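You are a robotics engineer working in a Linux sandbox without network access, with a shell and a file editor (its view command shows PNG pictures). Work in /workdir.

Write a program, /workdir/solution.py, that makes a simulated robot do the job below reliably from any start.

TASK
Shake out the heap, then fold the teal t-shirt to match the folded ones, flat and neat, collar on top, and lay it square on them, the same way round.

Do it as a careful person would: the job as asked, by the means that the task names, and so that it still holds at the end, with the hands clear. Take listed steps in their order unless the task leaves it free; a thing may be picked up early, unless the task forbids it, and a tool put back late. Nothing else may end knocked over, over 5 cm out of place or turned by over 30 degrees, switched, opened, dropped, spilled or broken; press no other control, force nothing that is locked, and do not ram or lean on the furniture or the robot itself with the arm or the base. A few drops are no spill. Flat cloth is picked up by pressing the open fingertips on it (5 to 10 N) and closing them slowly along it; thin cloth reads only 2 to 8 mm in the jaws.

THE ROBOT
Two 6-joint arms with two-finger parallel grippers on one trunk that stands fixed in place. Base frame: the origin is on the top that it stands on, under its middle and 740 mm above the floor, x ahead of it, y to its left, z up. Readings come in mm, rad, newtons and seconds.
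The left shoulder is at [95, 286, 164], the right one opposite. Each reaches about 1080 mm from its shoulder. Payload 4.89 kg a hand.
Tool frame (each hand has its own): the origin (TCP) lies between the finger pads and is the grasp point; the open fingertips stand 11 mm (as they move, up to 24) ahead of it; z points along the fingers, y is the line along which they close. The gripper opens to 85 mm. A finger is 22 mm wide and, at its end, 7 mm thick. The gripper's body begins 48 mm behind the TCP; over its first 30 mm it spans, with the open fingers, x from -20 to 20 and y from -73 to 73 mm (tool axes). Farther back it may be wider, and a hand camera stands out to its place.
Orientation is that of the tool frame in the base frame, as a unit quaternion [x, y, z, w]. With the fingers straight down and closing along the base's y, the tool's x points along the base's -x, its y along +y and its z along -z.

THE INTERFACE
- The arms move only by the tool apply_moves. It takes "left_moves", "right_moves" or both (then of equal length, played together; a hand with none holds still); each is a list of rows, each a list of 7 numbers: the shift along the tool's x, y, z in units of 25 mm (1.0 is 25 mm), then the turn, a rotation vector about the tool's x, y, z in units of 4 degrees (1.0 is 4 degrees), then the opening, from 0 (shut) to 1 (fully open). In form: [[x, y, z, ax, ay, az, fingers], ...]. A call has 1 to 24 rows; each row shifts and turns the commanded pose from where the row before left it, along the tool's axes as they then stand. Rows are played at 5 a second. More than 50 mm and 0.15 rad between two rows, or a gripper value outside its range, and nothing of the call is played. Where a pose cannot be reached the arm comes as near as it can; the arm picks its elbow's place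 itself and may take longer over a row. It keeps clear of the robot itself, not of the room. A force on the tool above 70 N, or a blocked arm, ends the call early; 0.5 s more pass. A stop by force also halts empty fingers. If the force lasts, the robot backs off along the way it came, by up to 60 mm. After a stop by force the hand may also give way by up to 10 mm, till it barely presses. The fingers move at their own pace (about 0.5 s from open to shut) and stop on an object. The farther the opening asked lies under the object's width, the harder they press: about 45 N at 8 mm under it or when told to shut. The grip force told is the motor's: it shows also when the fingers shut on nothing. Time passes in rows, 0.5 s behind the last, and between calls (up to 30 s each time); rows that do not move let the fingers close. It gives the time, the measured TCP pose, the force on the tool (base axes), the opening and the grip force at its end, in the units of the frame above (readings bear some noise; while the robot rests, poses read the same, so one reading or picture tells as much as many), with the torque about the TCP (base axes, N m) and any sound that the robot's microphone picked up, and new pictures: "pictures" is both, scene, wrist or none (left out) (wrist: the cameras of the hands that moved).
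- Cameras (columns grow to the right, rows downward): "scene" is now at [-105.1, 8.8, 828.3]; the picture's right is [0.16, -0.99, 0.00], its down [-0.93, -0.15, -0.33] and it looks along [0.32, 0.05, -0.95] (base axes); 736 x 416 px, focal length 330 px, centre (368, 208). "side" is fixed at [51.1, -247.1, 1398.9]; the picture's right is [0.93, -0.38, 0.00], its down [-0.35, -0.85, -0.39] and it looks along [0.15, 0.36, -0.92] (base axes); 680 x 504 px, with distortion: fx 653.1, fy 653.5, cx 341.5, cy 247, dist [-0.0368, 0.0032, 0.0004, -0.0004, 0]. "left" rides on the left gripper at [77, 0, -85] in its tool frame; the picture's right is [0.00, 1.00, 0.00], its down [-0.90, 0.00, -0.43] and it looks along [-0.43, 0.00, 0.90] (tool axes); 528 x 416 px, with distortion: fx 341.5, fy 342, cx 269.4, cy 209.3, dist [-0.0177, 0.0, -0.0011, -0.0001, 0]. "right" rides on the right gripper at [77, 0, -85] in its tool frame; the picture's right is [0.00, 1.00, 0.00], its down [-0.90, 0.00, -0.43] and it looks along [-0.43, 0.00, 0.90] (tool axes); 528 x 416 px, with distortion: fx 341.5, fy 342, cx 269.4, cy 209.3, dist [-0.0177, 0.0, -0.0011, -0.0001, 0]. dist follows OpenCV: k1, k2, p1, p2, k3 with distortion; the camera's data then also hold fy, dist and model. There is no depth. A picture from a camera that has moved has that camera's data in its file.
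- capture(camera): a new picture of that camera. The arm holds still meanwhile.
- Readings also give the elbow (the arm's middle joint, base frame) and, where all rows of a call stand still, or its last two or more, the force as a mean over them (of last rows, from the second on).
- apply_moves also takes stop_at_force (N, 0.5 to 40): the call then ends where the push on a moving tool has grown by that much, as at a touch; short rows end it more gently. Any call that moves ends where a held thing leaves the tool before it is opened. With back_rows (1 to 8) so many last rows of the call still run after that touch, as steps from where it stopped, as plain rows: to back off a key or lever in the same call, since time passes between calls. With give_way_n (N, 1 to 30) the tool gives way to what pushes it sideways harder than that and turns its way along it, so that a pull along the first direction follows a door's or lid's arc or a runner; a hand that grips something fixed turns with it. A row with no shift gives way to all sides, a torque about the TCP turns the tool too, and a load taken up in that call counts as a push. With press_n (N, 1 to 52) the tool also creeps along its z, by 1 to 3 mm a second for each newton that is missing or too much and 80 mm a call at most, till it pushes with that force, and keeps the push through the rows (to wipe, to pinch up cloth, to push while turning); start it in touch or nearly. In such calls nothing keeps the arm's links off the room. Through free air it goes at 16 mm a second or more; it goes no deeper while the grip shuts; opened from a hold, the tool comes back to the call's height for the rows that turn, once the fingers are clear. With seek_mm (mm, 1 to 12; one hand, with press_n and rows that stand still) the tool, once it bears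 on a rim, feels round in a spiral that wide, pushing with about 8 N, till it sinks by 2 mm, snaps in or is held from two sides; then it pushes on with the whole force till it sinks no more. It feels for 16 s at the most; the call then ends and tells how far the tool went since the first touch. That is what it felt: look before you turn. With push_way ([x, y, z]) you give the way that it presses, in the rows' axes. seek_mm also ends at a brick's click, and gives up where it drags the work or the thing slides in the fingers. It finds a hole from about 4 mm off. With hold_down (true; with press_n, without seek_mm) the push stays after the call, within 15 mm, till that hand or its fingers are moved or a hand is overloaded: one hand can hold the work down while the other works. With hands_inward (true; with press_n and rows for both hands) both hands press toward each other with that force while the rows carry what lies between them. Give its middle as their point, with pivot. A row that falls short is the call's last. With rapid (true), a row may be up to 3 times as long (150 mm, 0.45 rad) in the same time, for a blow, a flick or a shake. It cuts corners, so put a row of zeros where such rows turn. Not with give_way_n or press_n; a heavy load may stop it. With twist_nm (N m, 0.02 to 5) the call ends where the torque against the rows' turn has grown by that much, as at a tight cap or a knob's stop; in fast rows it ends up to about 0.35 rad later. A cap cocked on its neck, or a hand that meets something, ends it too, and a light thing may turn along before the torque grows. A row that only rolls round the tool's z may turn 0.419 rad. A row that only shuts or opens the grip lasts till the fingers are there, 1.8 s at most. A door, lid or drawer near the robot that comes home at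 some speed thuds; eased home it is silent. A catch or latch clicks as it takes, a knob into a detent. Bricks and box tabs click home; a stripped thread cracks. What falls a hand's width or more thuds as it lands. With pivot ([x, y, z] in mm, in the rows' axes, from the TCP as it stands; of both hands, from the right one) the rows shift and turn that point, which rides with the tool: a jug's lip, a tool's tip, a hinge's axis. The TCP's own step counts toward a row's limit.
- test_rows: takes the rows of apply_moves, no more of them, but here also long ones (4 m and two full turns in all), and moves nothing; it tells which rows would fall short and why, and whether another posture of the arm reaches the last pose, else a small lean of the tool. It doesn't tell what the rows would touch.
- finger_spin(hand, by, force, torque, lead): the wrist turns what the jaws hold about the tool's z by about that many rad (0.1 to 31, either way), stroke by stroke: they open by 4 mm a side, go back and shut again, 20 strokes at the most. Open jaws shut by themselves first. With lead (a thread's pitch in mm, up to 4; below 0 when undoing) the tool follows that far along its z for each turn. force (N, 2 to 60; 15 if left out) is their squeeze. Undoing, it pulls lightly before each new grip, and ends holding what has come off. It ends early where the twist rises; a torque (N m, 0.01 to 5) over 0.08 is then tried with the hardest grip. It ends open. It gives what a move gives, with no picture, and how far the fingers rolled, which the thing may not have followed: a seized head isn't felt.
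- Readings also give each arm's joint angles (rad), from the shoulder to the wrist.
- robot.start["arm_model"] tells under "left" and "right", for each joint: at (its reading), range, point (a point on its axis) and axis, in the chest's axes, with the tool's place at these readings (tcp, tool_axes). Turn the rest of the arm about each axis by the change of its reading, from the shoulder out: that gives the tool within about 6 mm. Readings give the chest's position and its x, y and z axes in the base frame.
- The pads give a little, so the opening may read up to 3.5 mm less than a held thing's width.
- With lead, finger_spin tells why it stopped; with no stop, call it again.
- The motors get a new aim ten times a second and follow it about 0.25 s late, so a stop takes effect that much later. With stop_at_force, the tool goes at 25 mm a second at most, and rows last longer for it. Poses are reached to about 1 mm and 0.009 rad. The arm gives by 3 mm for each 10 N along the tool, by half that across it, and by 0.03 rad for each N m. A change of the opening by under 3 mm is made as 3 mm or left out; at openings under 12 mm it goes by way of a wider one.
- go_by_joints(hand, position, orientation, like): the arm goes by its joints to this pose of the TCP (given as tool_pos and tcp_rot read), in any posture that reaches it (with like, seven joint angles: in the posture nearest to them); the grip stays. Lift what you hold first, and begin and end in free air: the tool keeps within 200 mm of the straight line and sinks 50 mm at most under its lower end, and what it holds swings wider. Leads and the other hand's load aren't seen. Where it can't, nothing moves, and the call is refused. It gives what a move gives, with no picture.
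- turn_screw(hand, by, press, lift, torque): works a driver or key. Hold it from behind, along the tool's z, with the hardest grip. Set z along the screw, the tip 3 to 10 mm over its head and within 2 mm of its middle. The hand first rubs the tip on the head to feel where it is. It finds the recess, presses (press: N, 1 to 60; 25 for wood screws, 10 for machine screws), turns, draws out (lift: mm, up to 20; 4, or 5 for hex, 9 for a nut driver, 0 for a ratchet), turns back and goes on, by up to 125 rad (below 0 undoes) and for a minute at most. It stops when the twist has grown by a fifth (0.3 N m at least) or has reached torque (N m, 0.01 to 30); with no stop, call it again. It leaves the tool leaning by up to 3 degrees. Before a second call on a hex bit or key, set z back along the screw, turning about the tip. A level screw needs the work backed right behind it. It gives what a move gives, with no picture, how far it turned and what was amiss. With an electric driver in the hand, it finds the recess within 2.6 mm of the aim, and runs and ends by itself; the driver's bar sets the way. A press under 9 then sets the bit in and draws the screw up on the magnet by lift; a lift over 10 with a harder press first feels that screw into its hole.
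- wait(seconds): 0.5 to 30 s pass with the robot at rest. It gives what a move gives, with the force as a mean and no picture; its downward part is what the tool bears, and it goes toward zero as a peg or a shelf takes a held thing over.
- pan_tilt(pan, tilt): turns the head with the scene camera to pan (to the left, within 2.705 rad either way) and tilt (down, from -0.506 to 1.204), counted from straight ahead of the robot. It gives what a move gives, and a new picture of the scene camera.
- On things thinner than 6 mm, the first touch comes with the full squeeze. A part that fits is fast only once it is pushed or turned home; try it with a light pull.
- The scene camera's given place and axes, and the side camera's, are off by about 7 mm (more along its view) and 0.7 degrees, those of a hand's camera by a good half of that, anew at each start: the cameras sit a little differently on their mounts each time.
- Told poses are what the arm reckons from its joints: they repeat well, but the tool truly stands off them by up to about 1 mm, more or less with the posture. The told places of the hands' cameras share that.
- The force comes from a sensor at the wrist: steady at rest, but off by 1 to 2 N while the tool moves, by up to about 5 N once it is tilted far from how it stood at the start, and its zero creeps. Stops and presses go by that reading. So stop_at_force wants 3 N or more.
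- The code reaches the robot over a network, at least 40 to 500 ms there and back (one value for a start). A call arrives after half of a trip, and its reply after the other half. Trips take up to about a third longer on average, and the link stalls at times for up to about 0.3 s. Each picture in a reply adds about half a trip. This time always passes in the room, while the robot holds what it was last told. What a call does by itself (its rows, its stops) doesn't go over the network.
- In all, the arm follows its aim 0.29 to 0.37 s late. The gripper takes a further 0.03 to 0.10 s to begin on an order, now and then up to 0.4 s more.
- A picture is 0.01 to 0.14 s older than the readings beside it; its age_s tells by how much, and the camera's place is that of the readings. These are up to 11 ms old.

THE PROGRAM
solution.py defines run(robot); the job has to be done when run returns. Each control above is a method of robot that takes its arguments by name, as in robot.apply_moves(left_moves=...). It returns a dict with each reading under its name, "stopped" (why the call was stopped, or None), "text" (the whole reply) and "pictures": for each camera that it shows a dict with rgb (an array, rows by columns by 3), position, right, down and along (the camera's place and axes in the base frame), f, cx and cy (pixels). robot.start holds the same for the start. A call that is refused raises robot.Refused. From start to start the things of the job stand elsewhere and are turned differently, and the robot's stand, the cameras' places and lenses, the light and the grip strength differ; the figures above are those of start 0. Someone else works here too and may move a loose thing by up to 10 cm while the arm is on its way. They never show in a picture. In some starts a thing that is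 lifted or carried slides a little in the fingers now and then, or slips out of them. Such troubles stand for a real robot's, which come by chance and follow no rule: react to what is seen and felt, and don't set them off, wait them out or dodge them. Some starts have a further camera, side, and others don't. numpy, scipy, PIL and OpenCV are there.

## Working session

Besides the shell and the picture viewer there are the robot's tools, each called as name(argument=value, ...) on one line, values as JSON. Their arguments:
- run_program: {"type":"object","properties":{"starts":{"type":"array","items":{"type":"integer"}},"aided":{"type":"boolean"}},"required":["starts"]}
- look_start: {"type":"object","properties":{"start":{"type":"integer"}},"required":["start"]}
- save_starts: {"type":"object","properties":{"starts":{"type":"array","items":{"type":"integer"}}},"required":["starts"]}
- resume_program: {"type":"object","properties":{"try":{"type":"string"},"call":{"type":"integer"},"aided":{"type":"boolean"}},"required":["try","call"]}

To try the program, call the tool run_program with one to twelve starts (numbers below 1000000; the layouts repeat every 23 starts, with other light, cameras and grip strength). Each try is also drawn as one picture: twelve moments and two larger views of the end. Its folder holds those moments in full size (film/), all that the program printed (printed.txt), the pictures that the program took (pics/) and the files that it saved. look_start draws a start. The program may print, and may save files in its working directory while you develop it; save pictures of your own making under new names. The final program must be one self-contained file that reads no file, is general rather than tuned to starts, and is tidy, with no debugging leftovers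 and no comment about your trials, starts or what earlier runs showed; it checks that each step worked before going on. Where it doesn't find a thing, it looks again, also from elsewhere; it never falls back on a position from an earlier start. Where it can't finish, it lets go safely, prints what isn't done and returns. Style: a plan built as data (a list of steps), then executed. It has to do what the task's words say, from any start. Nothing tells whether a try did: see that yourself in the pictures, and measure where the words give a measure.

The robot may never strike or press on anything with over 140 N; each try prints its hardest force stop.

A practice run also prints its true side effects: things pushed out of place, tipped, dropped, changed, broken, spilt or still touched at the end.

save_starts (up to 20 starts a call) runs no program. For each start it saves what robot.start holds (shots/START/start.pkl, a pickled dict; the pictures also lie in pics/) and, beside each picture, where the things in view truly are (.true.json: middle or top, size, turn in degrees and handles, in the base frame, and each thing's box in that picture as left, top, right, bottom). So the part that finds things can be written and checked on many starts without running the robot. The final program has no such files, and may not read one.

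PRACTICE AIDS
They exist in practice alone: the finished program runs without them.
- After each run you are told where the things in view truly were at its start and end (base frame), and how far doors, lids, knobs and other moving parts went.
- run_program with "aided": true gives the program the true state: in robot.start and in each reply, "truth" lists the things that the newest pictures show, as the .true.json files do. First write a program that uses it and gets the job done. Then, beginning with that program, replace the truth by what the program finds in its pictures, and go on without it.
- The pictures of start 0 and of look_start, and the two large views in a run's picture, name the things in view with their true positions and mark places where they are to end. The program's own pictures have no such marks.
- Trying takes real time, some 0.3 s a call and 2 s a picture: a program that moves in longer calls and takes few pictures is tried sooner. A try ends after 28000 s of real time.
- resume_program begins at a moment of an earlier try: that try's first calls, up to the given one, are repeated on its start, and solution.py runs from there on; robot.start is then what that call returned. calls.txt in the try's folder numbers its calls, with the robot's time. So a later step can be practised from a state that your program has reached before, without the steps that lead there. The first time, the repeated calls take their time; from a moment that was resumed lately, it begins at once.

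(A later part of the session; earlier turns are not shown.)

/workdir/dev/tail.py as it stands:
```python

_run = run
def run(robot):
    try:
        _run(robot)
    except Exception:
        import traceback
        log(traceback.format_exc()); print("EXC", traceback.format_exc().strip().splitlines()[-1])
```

View /workdir/dev/a.png

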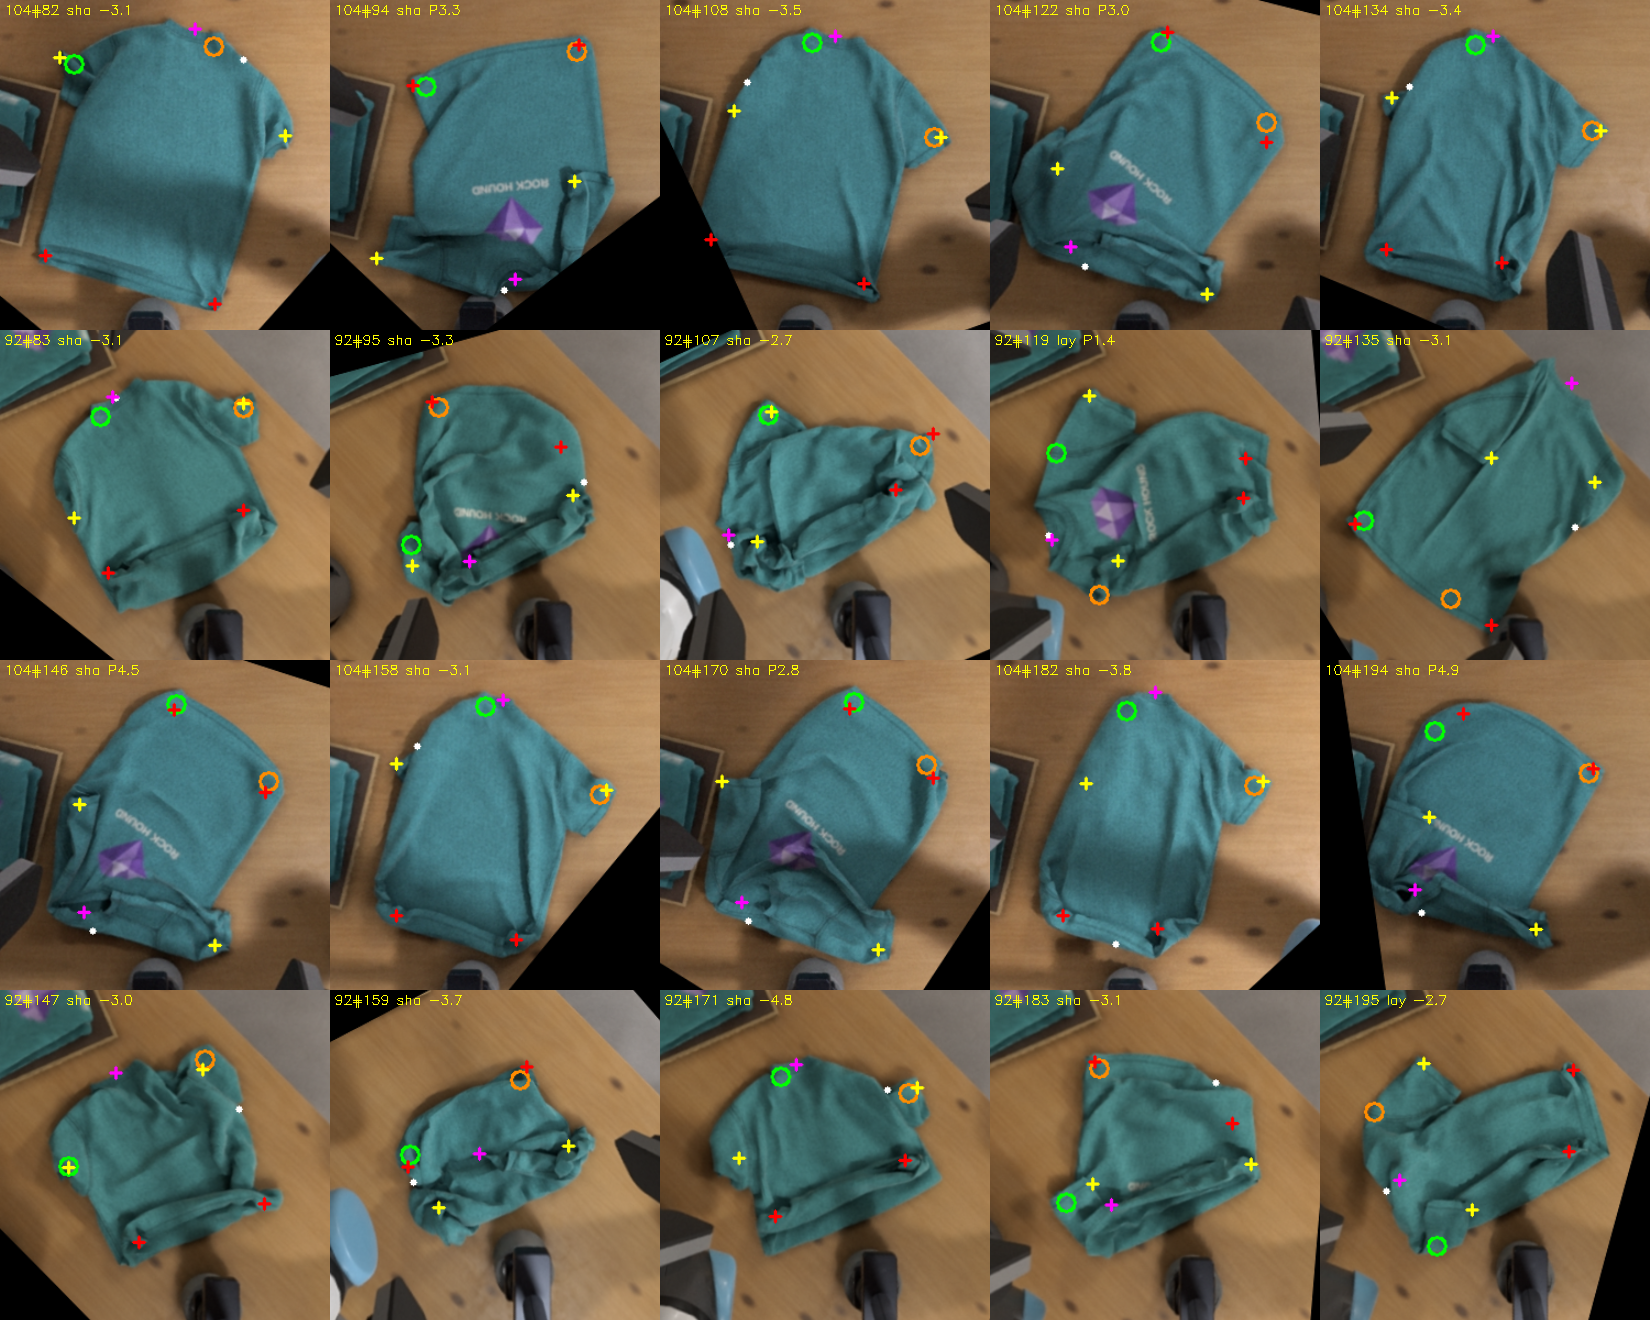

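```bash
cd /workdir; ls; ls src dev; wc -l src/*; cat dev/mk.sh; cp -r src dev/old3
```

```text
__pycache__
dev
pics
runs
shots
solution.py
src
start0
dev:
a.png
b.png
base.py
caps.py
data.py
dbg.py
e1.py
e10.py
e2.py
e3.py
e4.py
e5.py
e6.py
e7.py
e8.py
e9.py
kin.py
lib.py
mk.sh
mock.py
mont.py
o0.png
o1.png
old1
old2
oshow.py
planshow.py
replay.py
show.py
t1.py
t10.py
t11.py
t12.py
t2.py
t3.py
t4.py
t5.py
t6.py
t7.py
t8.py
t9.py
tail.py
util.py
v.py
v2.py
v3.py
v4.py
wshow.py
x_base.py
x_fold.py

src:
a_kin.py
b_move.py
c_hold.py
d_see.py
e_shape.py
g_site.py
h_cloth.py
i_ways.py
j_job.py
  166 src/a_kin.py
  185 src/b_move.py
  165 src/c_hold.py
  199 src/d_see.py
   42 src/e_shape.py
   80 src/g_site.py
   78 src/h_cloth.py
  251 src/i_ways.py
  383 src/j_job.py
 1549 total
#!/bin/bash
cd /workdir; cat src/[a-y]_*.py dev/dbg.py "$@" dev/tail.py > solution.py; python3 -m py_compile solution.py && date
```

```bash
cd /workdir; cat src/a_kin.py src/b_move.py src/c_hold.py
```

```text
import collections
import contextlib
import itertools

import cv2
import numpy as np
from scipy import ndimage, optimize
from scipy.spatial.transform import Rotation

# ---------------------------------------------------------------- geometry

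HANDS = ("left", "right")
OTHER = {"left": "right", "right": "left"}
SIDE = {"left": 1.0, "right": -1.0}
UP = np.array([0.0, 0.0, 1.0])


def unit(v):
    v = np.asarray(v, float)
    return v / np.maximum(np.linalg.norm(v, axis=-1, keepdims=True), 1e-9)


def norm(v):
    return np.linalg.norm(v, axis=-1)


def heading(angle):
    return np.array([np.cos(angle), np.sin(angle)])


def bearing(v):
    return float(np.arctan2(v[1], v[0]))


def perp(v):
    return np.array([-v[1], v[0]])


def wrap(angle):
    return (angle + np.pi) % (2 * np.pi) - np.pi


def at(xy, z):
    return np.array([xy[0], xy[1], z], float)


def spin(vector):
    return Rotation.from_rotvec(vector).as_matrix()


def fingers_down(yaw, lean=0.0, toward=0.0):
    """Tool axes with the camera on the side opposite to yaw, the fingers leaning toward a bearing."""
    upright = spin(UP * yaw) @ np.diag([-1.0, 1.0, -1.0])
    return spin(lean * np.array([np.sin(toward), -np.cos(toward), 0.0])) @ upright


# ---------------------------------------------------------------- the arms' model

UPPER_ARM, FOREARM, WRIST_OFFSET, WRIST_LINK, TOOL_LENGTH = 425.0, 392.0, 134.0, 100.0, 242.0
SHOULDER = {hand: np.array([60.0, 420.0 * SIDE[hand], 164.0]) for hand in HANDS}
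JOINT_LOW = np.array([-2.82, -1.52, 0.035, -1.01, -2.82, -2.91])
JOINT_HIGH = np.array([2.82, 1.81, 2.83, 4.62, 2.82, 2.91])
LINK_RADII = np.array([68, 62, 52, 62, 45, 46, 46, 46, 36, 24, 33], float)
ARMS_APART = 16.0
MAST = (np.array([[0, 0, 0], [40, 0, 165], [0, 0, 170], [-130, -30, 830]], float),
        np.array([[0, 0, 160], [-70, 0, 165], [-120, 0, 780], [-130, 30, 830]], float),
        np.array([42, 36, 24, 65], float))


def arm_plane(hand, yaw):
    zero = np.zeros_like(yaw)
    ahead = np.stack([np.cos(yaw), np.sin(yaw), zero], -1)
    return ahead, SIDE[hand] * np.stack([np.sin(yaw), -np.cos(yaw), zero], -1)


def forward(hand, q):
    """Tool places, tool axes and link capsules for rows of six joint angles."""
    q = np.atleast_2d(q)
    ahead, inward = arm_plane(hand, -SIDE[hand] * q[:, 0])

    def tilted(angle):
        return np.sin(angle)[:, None] * ahead + np.cos(angle)[:, None] * UP

    base = SHOULDER[hand] + 0 * ahead
    elbow = base + UPPER_ARM * tilted(q[:, 1])
    wrist1 = elbow + FOREARM * tilted(q[:, 1] + q[:, 2])
    pitch = q[:, 1] + q[:, 2] - q[:, 3]
    link = tilted(pitch + np.pi / 2)
    wrist2 = wrist1 + WRIST_OFFSET * inward
    wrist3 = wrist2 + WRIST_LINK * link
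    z = -np.sin(q[:, 4:5]) * tilted(pitch) + np.cos(q[:, 4:5]) * inward
    roll = -SIDE[hand] * q[:, 5:6]
    x = -np.cos(roll) * link - np.sin(roll) * np.cross(z, link)
    y = np.cross(z, x)
    tcp = wrist3 + TOOL_LENGTH * z
    ends = [(base * [1, 1, 0], base + 30 * UP), (base, base + 150 * inward),
            (base + 138 * inward, elbow + 138 * inward), (elbow + 153 * inward, elbow + 7 * inward),
            (elbow + 7 * inward, wrist1 + 7 * inward), (wrist1 - 10 * inward, wrist2),
            (wrist2 - 15 * link, wrist3), (wrist3 - 15 * z, tcp - 115 * z),
            (tcp - 45 * y - 58 * z, tcp + 45 * y - 58 * z), (tcp + 30 * x - 120 * z, tcp + 78 * x - 90 * z),
            (tcp - 50 * z, tcp + 8 * z)]
    links = (np.stack([a for a, _ in ends], 1), np.stack([b for _, b in ends], 1), LINK_RADII)
    return tcp, np.stack([x, y, z], -1), links


def inverse(hand, places, axes):
    """Joint angles (elbow up, wrist unflipped) for tool poses; NaN where out of reach."""
    places, axes = np.reshape(places, (-1, 3)), np.reshape(axes, (-1, 3, 3))
    side, z = SIDE[hand], axes[:, :, 2]
    w = places - TOOL_LENGTH * z - SHOULDER[hand]
    with np.errstate(invalid="ignore"):
        yaw = np.arctan2(w[:, 1], w[:, 0]) + side * np.arcsin(WRIST_OFFSET / norm(w[:, :2]))
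        ahead, inward = arm_plane(hand, yaw)
        swing = np.arccos(np.clip((z * inward).sum(1), -1, 1))
        pitch = np.arctan2(-(z * ahead).sum(1), -z[:, 2])
        link = np.cos(pitch)[:, None] * ahead - np.sin(pitch)[:, None] * UP
        out = (w * ahead).sum(1) - WRIST_LINK * np.cos(pitch)
        high = w[:, 2] + WRIST_LINK * np.sin(pitch)
        elbow = np.arccos((out ** 2 + high ** 2 - UPPER_ARM ** 2 - FOREARM ** 2) / (2 * UPPER_ARM * FOREARM))
        lift = np.arctan2(out, high) - np.arctan2(FOREARM * np.sin(elbow), UPPER_ARM + FOREARM * np.cos(elbow))
        x = axes[:, :, 0]
        roll = np.arctan2(-(x * np.cross(z, link)).sum(1), -(x * link).sum(1))
    return np.stack([-side * yaw, lift, elbow, lift + elbow - pitch, swing, -side * roll], 1)


def part(links, index):
    return links[0][..., index, :], links[1][..., index, :], links[2][index]


def gap(first, second):
    """Least distance between two sets of capsules, for each row of poses."""
    p, d1 = first[0][..., :, None, :], (first[1] - first[0])[..., :, None, :]
    q, d2 = second[0][..., None, :, :], (second[1] - second[0])[..., None, :, :]
    r = p - q

    def dot(u, v):
        return np.einsum("...i,...i->...", u, v)

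    a, e, b, c, f = dot(d1, d1) + 1e-6, dot(d2, d2) + 1e-6, dot(d1, d2), dot(d1, r), dot(d2, r)
    s = np.clip((b * f - c * e) / np.maximum(a * e - b * b, 1e-6), 0, 1)
    t = np.clip((b * s + f) / e, 0, 1)
    s = np.clip((b * t - c) / a, 0, 1)
    apart = norm(r + s[..., None] * d1 - t[..., None] * d2) - first[2][:, None] - second[2][None, :]
    return apart.min((-1, -2))


def own_room(hand, q):
    """Room (mm) that an arm has to the mast, itself, the table and its joints' ends; below 0 it has none."""
    q = np.atleast_2d(q)
    valid = np.isfinite(q).all(1)
    q = np.where(valid[:, None], q, 0.0)
    links = forward(hand, q)[2]
    lowest = np.minimum(links[0][:, 3:10, 2], links[1][:, 3:10, 2]) - LINK_RADII[3:10]
    joints = np.minimum(q - JOINT_LOW, JOINT_HIGH - q).min(1)
    wrist_out = ((links[1][:, 6] - SHOULDER[hand]) * arm_plane(hand, -SIDE[hand] * q[:, 0])[0]).sum(1)
    room = np.min([gap(part(links, slice(2, 11)), MAST) - 6,
                   gap(part(links, slice(5, 11)), part(links, slice(0, 3))) - 14,
                   gap(part(links, slice(8, 11)), part(links, slice(4, 5))),
                   lowest[:, :4].min(1) - 50, lowest[:, 4:].min(1) + 30, wrist_out - 60,
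                   400 * (joints - 0.04), 300 * (q[:, 2] - 0.25), 200 * (np.sin(q[:, 4]) - 0.25)], 0)
    return np.where(valid, room, -1e3)


def room_between(left_q, right_q):
    left, right = (forward(hand, np.nan_to_num(q))[2] for hand, q in zip(HANDS, (left_q, right_q)))
    return gap(left, right) - ARMS_APART


# ---------------------------------------------------------------- moving

ROW_MM, ROW_RAD, ROWS_A_CALL = 48.0, 0.145, 24
LEAST_ROOM = 8.0


class Trouble(Exception):
    """A step did not work out; the plan goes on from what is seen then."""


def blend(start, end, shares):
    """Poses on the straight way between two poses."""
    turn = Rotation.from_matrix(start[1].T @ end[1]).as_rotvec()
    shares = np.asarray(shares, float)[:, None]
    return start[0] + shares * (end[0] - start[0]), start[1] @ spin(shares * turn)


def steps_of(track):
    places, axes = track
    turns = Rotation.from_matrix(np.swapaxes(axes[:-1], 1, 2) @ axes[1:]).as_rotvec()
    return np.einsum("nji,nj->ni", axes[:-1], np.diff(places, axis=0)), turns


def through(poses, samples=12):
    """A finely sampled track through poses, straight from each to the next."""
    shares = np.arange(1, samples + 1) / samples
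    legs = [blend(a, b, shares) for a, b in zip(poses, poses[1:])]
    return (np.concatenate([[poses[0][0]]] + [leg[0] for leg in legs]),
            np.concatenate([[poses[0][1]]] + [leg[1] for leg in legs]))


def paced(tracks, row_mm, row_rad):
    """The tracks cut into rows that take each hand no faster than asked."""
    effort = 1e-6
    for track in tracks.values():
        shifts, turns = steps_of(track)
        effort = np.maximum(effort, np.maximum(norm(shifts) / row_mm, norm(turns) / row_rad))
    time = np.concatenate([[0], np.cumsum(effort)])
    marks = np.interp(np.linspace(0, time[-1], int(np.ceil(time[-1])) + 1), time, np.arange(len(time)))
    index = np.minimum(marks.astype(int), len(time) - 2)
    share = (marks - index)[:, None]
    result = {}
    for hand, (places, axes) in tracks.items():
        turns = steps_of((places, axes))[1][index]
        result[hand] = (places[index] + share * (places[index + 1] - places[index]), axes[index] @ spin(share * turns))
    return result


class Arms:
    """Both arms: readings, checked moves and pictures."""

    def __init__(self, robot):
        self.robot, self.now = robot, robot.start
        self.opening = {hand: 0.0 if self.width(hand) < 20 else min(1.0, self.width(hand) / 85) for hand in HANDS}
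        self.dice = np.random.default_rng(0)
        self.keep_off = None

    def place(self, hand):
        return np.array(self.now[hand + "_tool_pos"], float)

    def axes(self, hand):
        return Rotation.from_quat(self.now[hand + "_tcp_rot"]).as_matrix()

    def pose(self, hand):
        return self.place(hand), self.axes(hand)

    def joints(self, hand):
        return np.delete(np.array(self.now[hand + "_joint angles"], float), 2)

    def width(self, hand):
        return self.now[hand + "_width"]

    def force(self, hand):
        return np.array(self.now[hand + "_ft_force"], float)

    def call(self, control, **arguments):
        try:
            self.now = {**self.now, **getattr(self.robot, control)(**arguments)}
        except self.robot.Refused as refusal:
            raise Trouble(f"{control} was refused: {refusal}")
        return self.now

    def picture(self, camera):
        return self.call("capture", camera=camera)["pictures"][camera]

    def room(self, joint_tracks):
        """Least room along joint tracks; an arm without one stands still."""
        q = {hand: np.atleast_2d(joint_tracks.get(hand, self.joints(hand))) for hand in HANDS}
        room = room_between(q["left"], q["right"])
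        for hand, track in joint_tracks.items():
            room = np.minimum(room, own_room(hand, track))
            if len(q[hand]) > 1 and not np.abs(np.diff(q[hand], axis=0)).max() < 2.0:
                return -1e3
        if len(room) > 2 and room[0] > -100:
            room = room + max(0.0, 2 * LEAST_ROOM - room[0]) * np.linspace(1, 0, len(room))
        return float(room.min())

    def track_room(self, tracks):
        return self.room({hand: inverse(hand, *track) for hand, track in tracks.items()})

    def play(self, tracks, opening=None, speed=240.0, rest=0, **options):
        """Plays tracks that begin at the hands' present poses, at a speed in mm a second."""
        pace = speed / 5
        self.opening.update(opening or {})
        if pace > ROW_MM:
            options["rapid"] = True
        for _ in range(7):
            tracks, rows = paced(tracks, pace, ROW_RAD * max(1.0, pace / ROW_MM)), {}
            for hand, track in tracks.items():
                shifts, turns = steps_of(track)
                steps = np.vstack([np.hstack([shifts / 25, np.degrees(turns) / 4]), np.zeros((rest, 6))])[:ROWS_A_CALL]
                rows[hand] = np.hstack([steps, np.full((len(steps), 1), self.opening[hand])])
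            stopped = self.send(rows, **options)
            if stopped and "stop_at_force" not in options:
                raise Trouble(stopped)
            misses = np.max([norm(places - self.place(hand)) + 50 * norm(axes - self.axes(hand)).max(1)
                             for hand, (places, axes) in tracks.items()], 0)
            if stopped or misses[-1] < (6 if len(misses) > ROWS_A_CALL + 1 else 15):
                return
            reached = int(np.argmin(misses))
            if misses[reached] > 45:
                break
            onward = min(reached + (1 if reached == ROWS_A_CALL else 2), len(misses) - 1)
            tracks = self.lines({hand: list(zip(*track))[onward:] for hand, track in tracks.items()})
        raise Trouble("an arm fell short")

    def send(self, rows, **options):
        self.call("apply_moves", **{hand + "_moves": np.asarray(rows[hand], float).tolist() for hand in rows}, **options)
        self.opening.update({hand: float(rows[hand][-1][6]) for hand in rows})
        return self.now["stopped"]

    def lines(self, ways):
        return {hand: through([self.pose(hand)] + list(poses)) for hand, poses in ways.items()}

    def go(self, ways, **options):
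        """Takes each hand straight through its list of poses."""
        tracks = self.lines(ways)
        if self.track_room(tracks) < -8:
            raise Trouble("no room for the arms on this way")
        self.play(tracks, **options)

    def shift(self, offsets, **options):
        self.go({hand: [(self.place(hand) + offset, self.axes(hand))] for hand, offset in offsets.items()}, **options)

    def grip(self, openings, rows=1, **options):
        return self.send({hand: [[0] * 6 + [opening]] * rows for hand, opening in openings.items()}, **options)

    def free_way(self, goals, floor, keep_off=None):
        """Joint tracks to the goal poses, with the tools above a floor and clear of the capsules keep_off."""
        ends = {hand: (self.joints(hand), inverse(hand, *goal)[0]) for hand, goal in goals.items()}
        if not all(np.isfinite(end).all() for _, end in ends.values()):
            raise Trouble("a pose is out of reach")
        share = np.linspace(0, 1, 25)[:, None]
        best = (-1e9, None)
        for attempt in range(160):
            tracks, room = {}, 1e3
            for hand, (start, end) in ends.items():
                reach = min(attempt, 60) / 60 * np.array([0.7, 0.5, 0.6, 0.6, 0.5, 0.0])
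                timing = share ** np.exp(self.dice.normal() * min(attempt, 20) / 40)
                tracks[hand] = start + timing * (end - start) + np.sin(np.pi * share) * self.dice.normal(size=6) * reach
                places, _, links = forward(hand, tracks[hand])
                limit = np.minimum(floor, np.minimum(places[0, 2] + norm(places[:, :2] - places[0, :2]),
                                                     places[-1, 2] + norm(places[:, :2] - places[-1, :2])))
                room = min(room, (places[:, 2] - limit).min() + 32)
                if keep_off is not None:
                    off = gap(part(links, slice(3, 11)), keep_off)
                    room = min(room, off.min() + max(0.0, 25 - min(off[0], off[-1])))
            if room > best[0]:
                room = min(room, self.room(tracks))
            if room > best[0]:
                best = (room, tracks)
            if best[0] > 20 - attempt / 5 and best[0] > 0:
                return best[1]
        raise Trouble("no free way for the arms")

    def travel(self, goals, floor=120.0, keep_off=None, speed=500.0, **options):
        """Takes the hands to poses by a free way in joint space."""
        tracks = {}
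        for hand, q in self.free_way(goals, floor, keep_off or self.keep_off).items():
            places, axes, _ = forward(hand, q)
            places[0], axes[0] = self.pose(hand)
            tracks[hand] = (places, axes)
        self.play(tracks, speed=speed, **options)


# ---------------------------------------------------------------- ways of the fingertips
# A way is a list of stations. A station's lean is a level vector that points where the fingers point;
# its length is their angle from the plumb line. None in a way stands for the hand as it is.

Station = collections.namedtuple("Station", "tip yaw lean pinch", defaults=((0.0, 0.0), False))
Choices = collections.namedtuple("Choices", "places axes starts ends offsets costs joints")

TIP_AHEAD, HOVER = 22.0, 40.0
ASIDE = {hand: (at((230, 770 * SIDE[hand]), 330), fingers_down(0.9 * SIDE[hand])) for hand in HANDS}
REST = {hand: (at((500, 470 * SIDE[hand]), 300), fingers_down(0.0)) for hand in HANDS}
PARKED = {hand: inverse(hand, *ASIDE[hand])[0] for hand in HANDS}
LEANS = [[0.0, 0.0]] + [size * heading(k * np.pi / 4) for size in (0.18, 0.36, 0.58, 0.8) for k in range(8)]
FREEDOM = np.array([[*lean, twist] for twist in (0.0, 0.55, -0.55) for lean in LEANS])
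PINCH_LEANS = np.array([0.0, 0.15, -0.15, 0.3, -0.3, 0.45, -0.45, 0.6, -0.6, 0.72, -0.72])


def leaning(yaws, leans):
    """Tool axes for yaws and leans."""
    return spin(np.c_[leans[:, 1], -leans[:, 0], 0 * yaws]) @ spin(np.outer(yaws, UP)) @ fingers_down(0.0)


def yaw_of(axes):
    swing = np.cross(axes[:, 2], -UP)
    upright = spin(unit(swing) * np.arctan2(norm(swing), -axes[2, 2])) @ axes
    return bearing(-upright[:, 0])


def shortfall(room):
    return np.maximum(0, 28 - room) / 25 + 100 * (room < LEAST_ROOM)


def standing(hand, q):
    """The one choice of a hand that stays as it is."""
    places, axes, links = forward(hand, q)
    return Choices(places, axes, links[0], links[1], np.zeros((1, 3)), np.zeros(1), np.atleast_2d(q))


def choices(hand, station, keep_off, rival):
    """The poses near a station, best first.

    A pinch may lean only along the fingers' width, so that both touch. rival is the other hand's place."""
    tip, yaw, lean, pinch = station
    offsets = np.outer(PINCH_LEANS, [*heading(yaw), 0]) if pinch else FREEDOM
    axes = leaning(yaw + offsets[:, 2], lean + offsets[:, :2])
    places = tip - TIP_AHEAD * axes[:, :, 2]
    q = inverse(hand, places, axes)
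    links, room = forward(hand, np.nan_to_num(q))[2], own_room(hand, q)
    if pinch:
        room = np.minimum(room, own_room(hand, inverse(hand, places + HOVER * UP, axes)))
    if keep_off is not None:
        room = np.minimum(room, gap(part(links, slice(3, 10)), keep_off) + 15)
    costs = (1.0 if tip[2] < 90 else 0.4) * norm(offsets) + shortfall(room) + 100 * (norm(lean + offsets[:, :2]) > 1.02)
    crowding = np.maximum(0, 260 - norm(links[1][:, 5:8, :2] - rival[:2]).min(1)) / 120
    order = np.argsort(costs + crowding)
    order = order[costs[order] < 100]
    return Choices(*(field[order] for field in (places, axes, links[0], links[1], offsets, costs, np.nan_to_num(q))))


def way_choices(hand, way, turn, other_way, keep_off, idle):
    """The choices at each station of a way with its yaws turned, or None where one has none."""
    found, waiting = [], forward(OTHER[hand], idle[OTHER[hand]])[0][0]
    for station, other in zip(way, other_way):
        found.append(choices(hand, station._replace(yaw=station.yaw + turn), keep_off, other.tip if other else waiting)
                     if station else standing(hand, idle[hand]))
        if not len(found[-1].costs):
            return None
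    return found


def best_poses(found, idle, kept):
    """The cheapest run through the first choices of one or both hands, as its cost and each hand's poses."""
    count = len(next(iter(found.values())))
    runs = [[Choices(*(field[:kept] for field in options)) for options in found.get(hand, [standing(hand, idle[hand])] * count)]
            for hand in HANDS]
    total, sources = 0.0, []
    for k, (left, right) in enumerate(zip(*runs)):
        if k:
            left_step, right_step = (0.5 * norm(run[k].offsets[:, None] - run[k - 1].offsets)
                                     + 100 * (norm(run[k].joints[:, None] - run[k - 1].joints) > 3) for run in runs)
            left_sums = left_step[:, :, None] + total
            right_sums = left_sums.min(1)[:, None] + right_step
            sources.append((left_sums.argmin(1), right_sums.argmin(2)))
            total = right_sums.min(2)
        apart = gap(part((left.starts[:, None], left.ends[:, None], LINK_RADII), slice(2, 11)),
                    part((right.starts, right.ends, LINK_RADII), slice(2, 11)))
        total = total + left.costs[:, None] + right.costs + shortfall(apart - ARMS_APART) * (len(left.costs) * len(right.costs) > 1)
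        if total.min() >= 100:
            return 100.0, None
    picks = [np.unravel_index(np.argmin(total), total.shape)]
    for left_source, right_source in reversed(sources):
        picks.insert(0, (left_source[picks[0][0], right_source[picks[0]]], right_source[picks[0]]))
    return float(total.min()), {hand: [(options.places[pick[k]], options.axes[pick[k]]) for options, pick in zip(runs[k], picks)]
                                for k, hand in enumerate(HANDS) if hand in found}


def passable(poses, idle):
    """Whether the arms have room all along the straight legs between their poses."""
    q = {hand: inverse(hand, *through(stops, 5))[1:] for hand, stops in poses.items()}
    return (all(own_room(hand, track).min() > 2 and np.abs(np.diff(track, axis=0)).max() < 2 for hand, track in q.items())
            and room_between(*(q.get(hand, idle[hand]) for hand in HANDS)).min() > 2)


def plan_ways(ways, turns=None, hands=None, keep_off=None, idle=PARKED):
    """Shares out one or two ways among the hands; returns the cost and each hand's poses (None where nothing fits).

    turns lists for each way the changes of its yaw that would do as well; idle holds the arms' joints as they stand."""
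    trials = []
    for order in [hands] if hands else itertools.permutations(HANDS, len(ways)):
        options = []
        for k, (hand, way) in enumerate(zip(order, ways)):
            other_way = ways[1 - k] if len(ways) == 2 else [None] * len(way)
            options.append([])
            for turn, flip in itertools.product(turns[k] if turns else (0.0,), (0.0, np.pi) if way[0] and way[0].pinch else (0.0,)):
                found = way_choices(hand, way, turn + flip, other_way, keep_off, idle)
                if found:
                    options[-1].append((0.4 * abs(wrap(2 * turn)), sum(station.costs.min() for station in found), found))
            if not options[-1]:
                break
        for pair in itertools.product(*options):
            trials.append((sum(extra + least for extra, least, _ in pair), sum(extra for extra, _, _ in pair),
                           {hand: found for hand, (_, _, found) in zip(order, pair)}))
    trials.sort(key=lambda trial: trial[0])
    best = (100.0, None)
    for kept, count in ((16, 20), (44, 6)):
        for least, extra, found in trials[:count]:
            if least < best[0] - 0.2:
                cost, poses = best_poses(found, idle, kept)
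                if cost + extra < best[0] and passable(poses, idle):
                    best = (cost + extra, poses)
        if best[1]:
            break
    return best


def legs(poses, first=None, last=None):
    return {hand: stops[first:last] for hand, stops in poses.items()}


class Hands(Arms):
    """Moves told by where the fingertips go."""

    def tip(self, hand):
        return self.place(hand) + TIP_AHEAD * self.axes(hand)[:, 2]

    def yaw(self, hand):
        return yaw_of(self.axes(hand))

    def postures(self):
        return {hand: self.joints(hand) for hand in HANDS}

    def unwind(self):
        """Takes an arm that has slipped into another posture back into the one that all ways are planned for."""
        for hand in HANDS:
            for place, axes in (REST[hand], ASIDE[hand]):
                if not norm(inverse(hand, *self.pose(hand))[0] - self.joints(hand)) < 0.3:
                    with contextlib.suppress(Trouble):
                        self.call("go_by_joints", hand=hand, position=place.tolist(), orientation=Rotation.from_matrix(axes).as_quat().tolist(),
                                  like=np.insert(inverse(hand, place, axes)[0], 2, 0.0).tolist())

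    def onward(self, hands, ways, turns=(0.0,)):
        """Poses that take the hands from where they are along their ways, or None."""
        _, poses = plan_ways([[None, *way] for way in ways], [turns] * len(ways), hands, self.keep_off, self.postures())
        return poses and legs(poses, 1)
```

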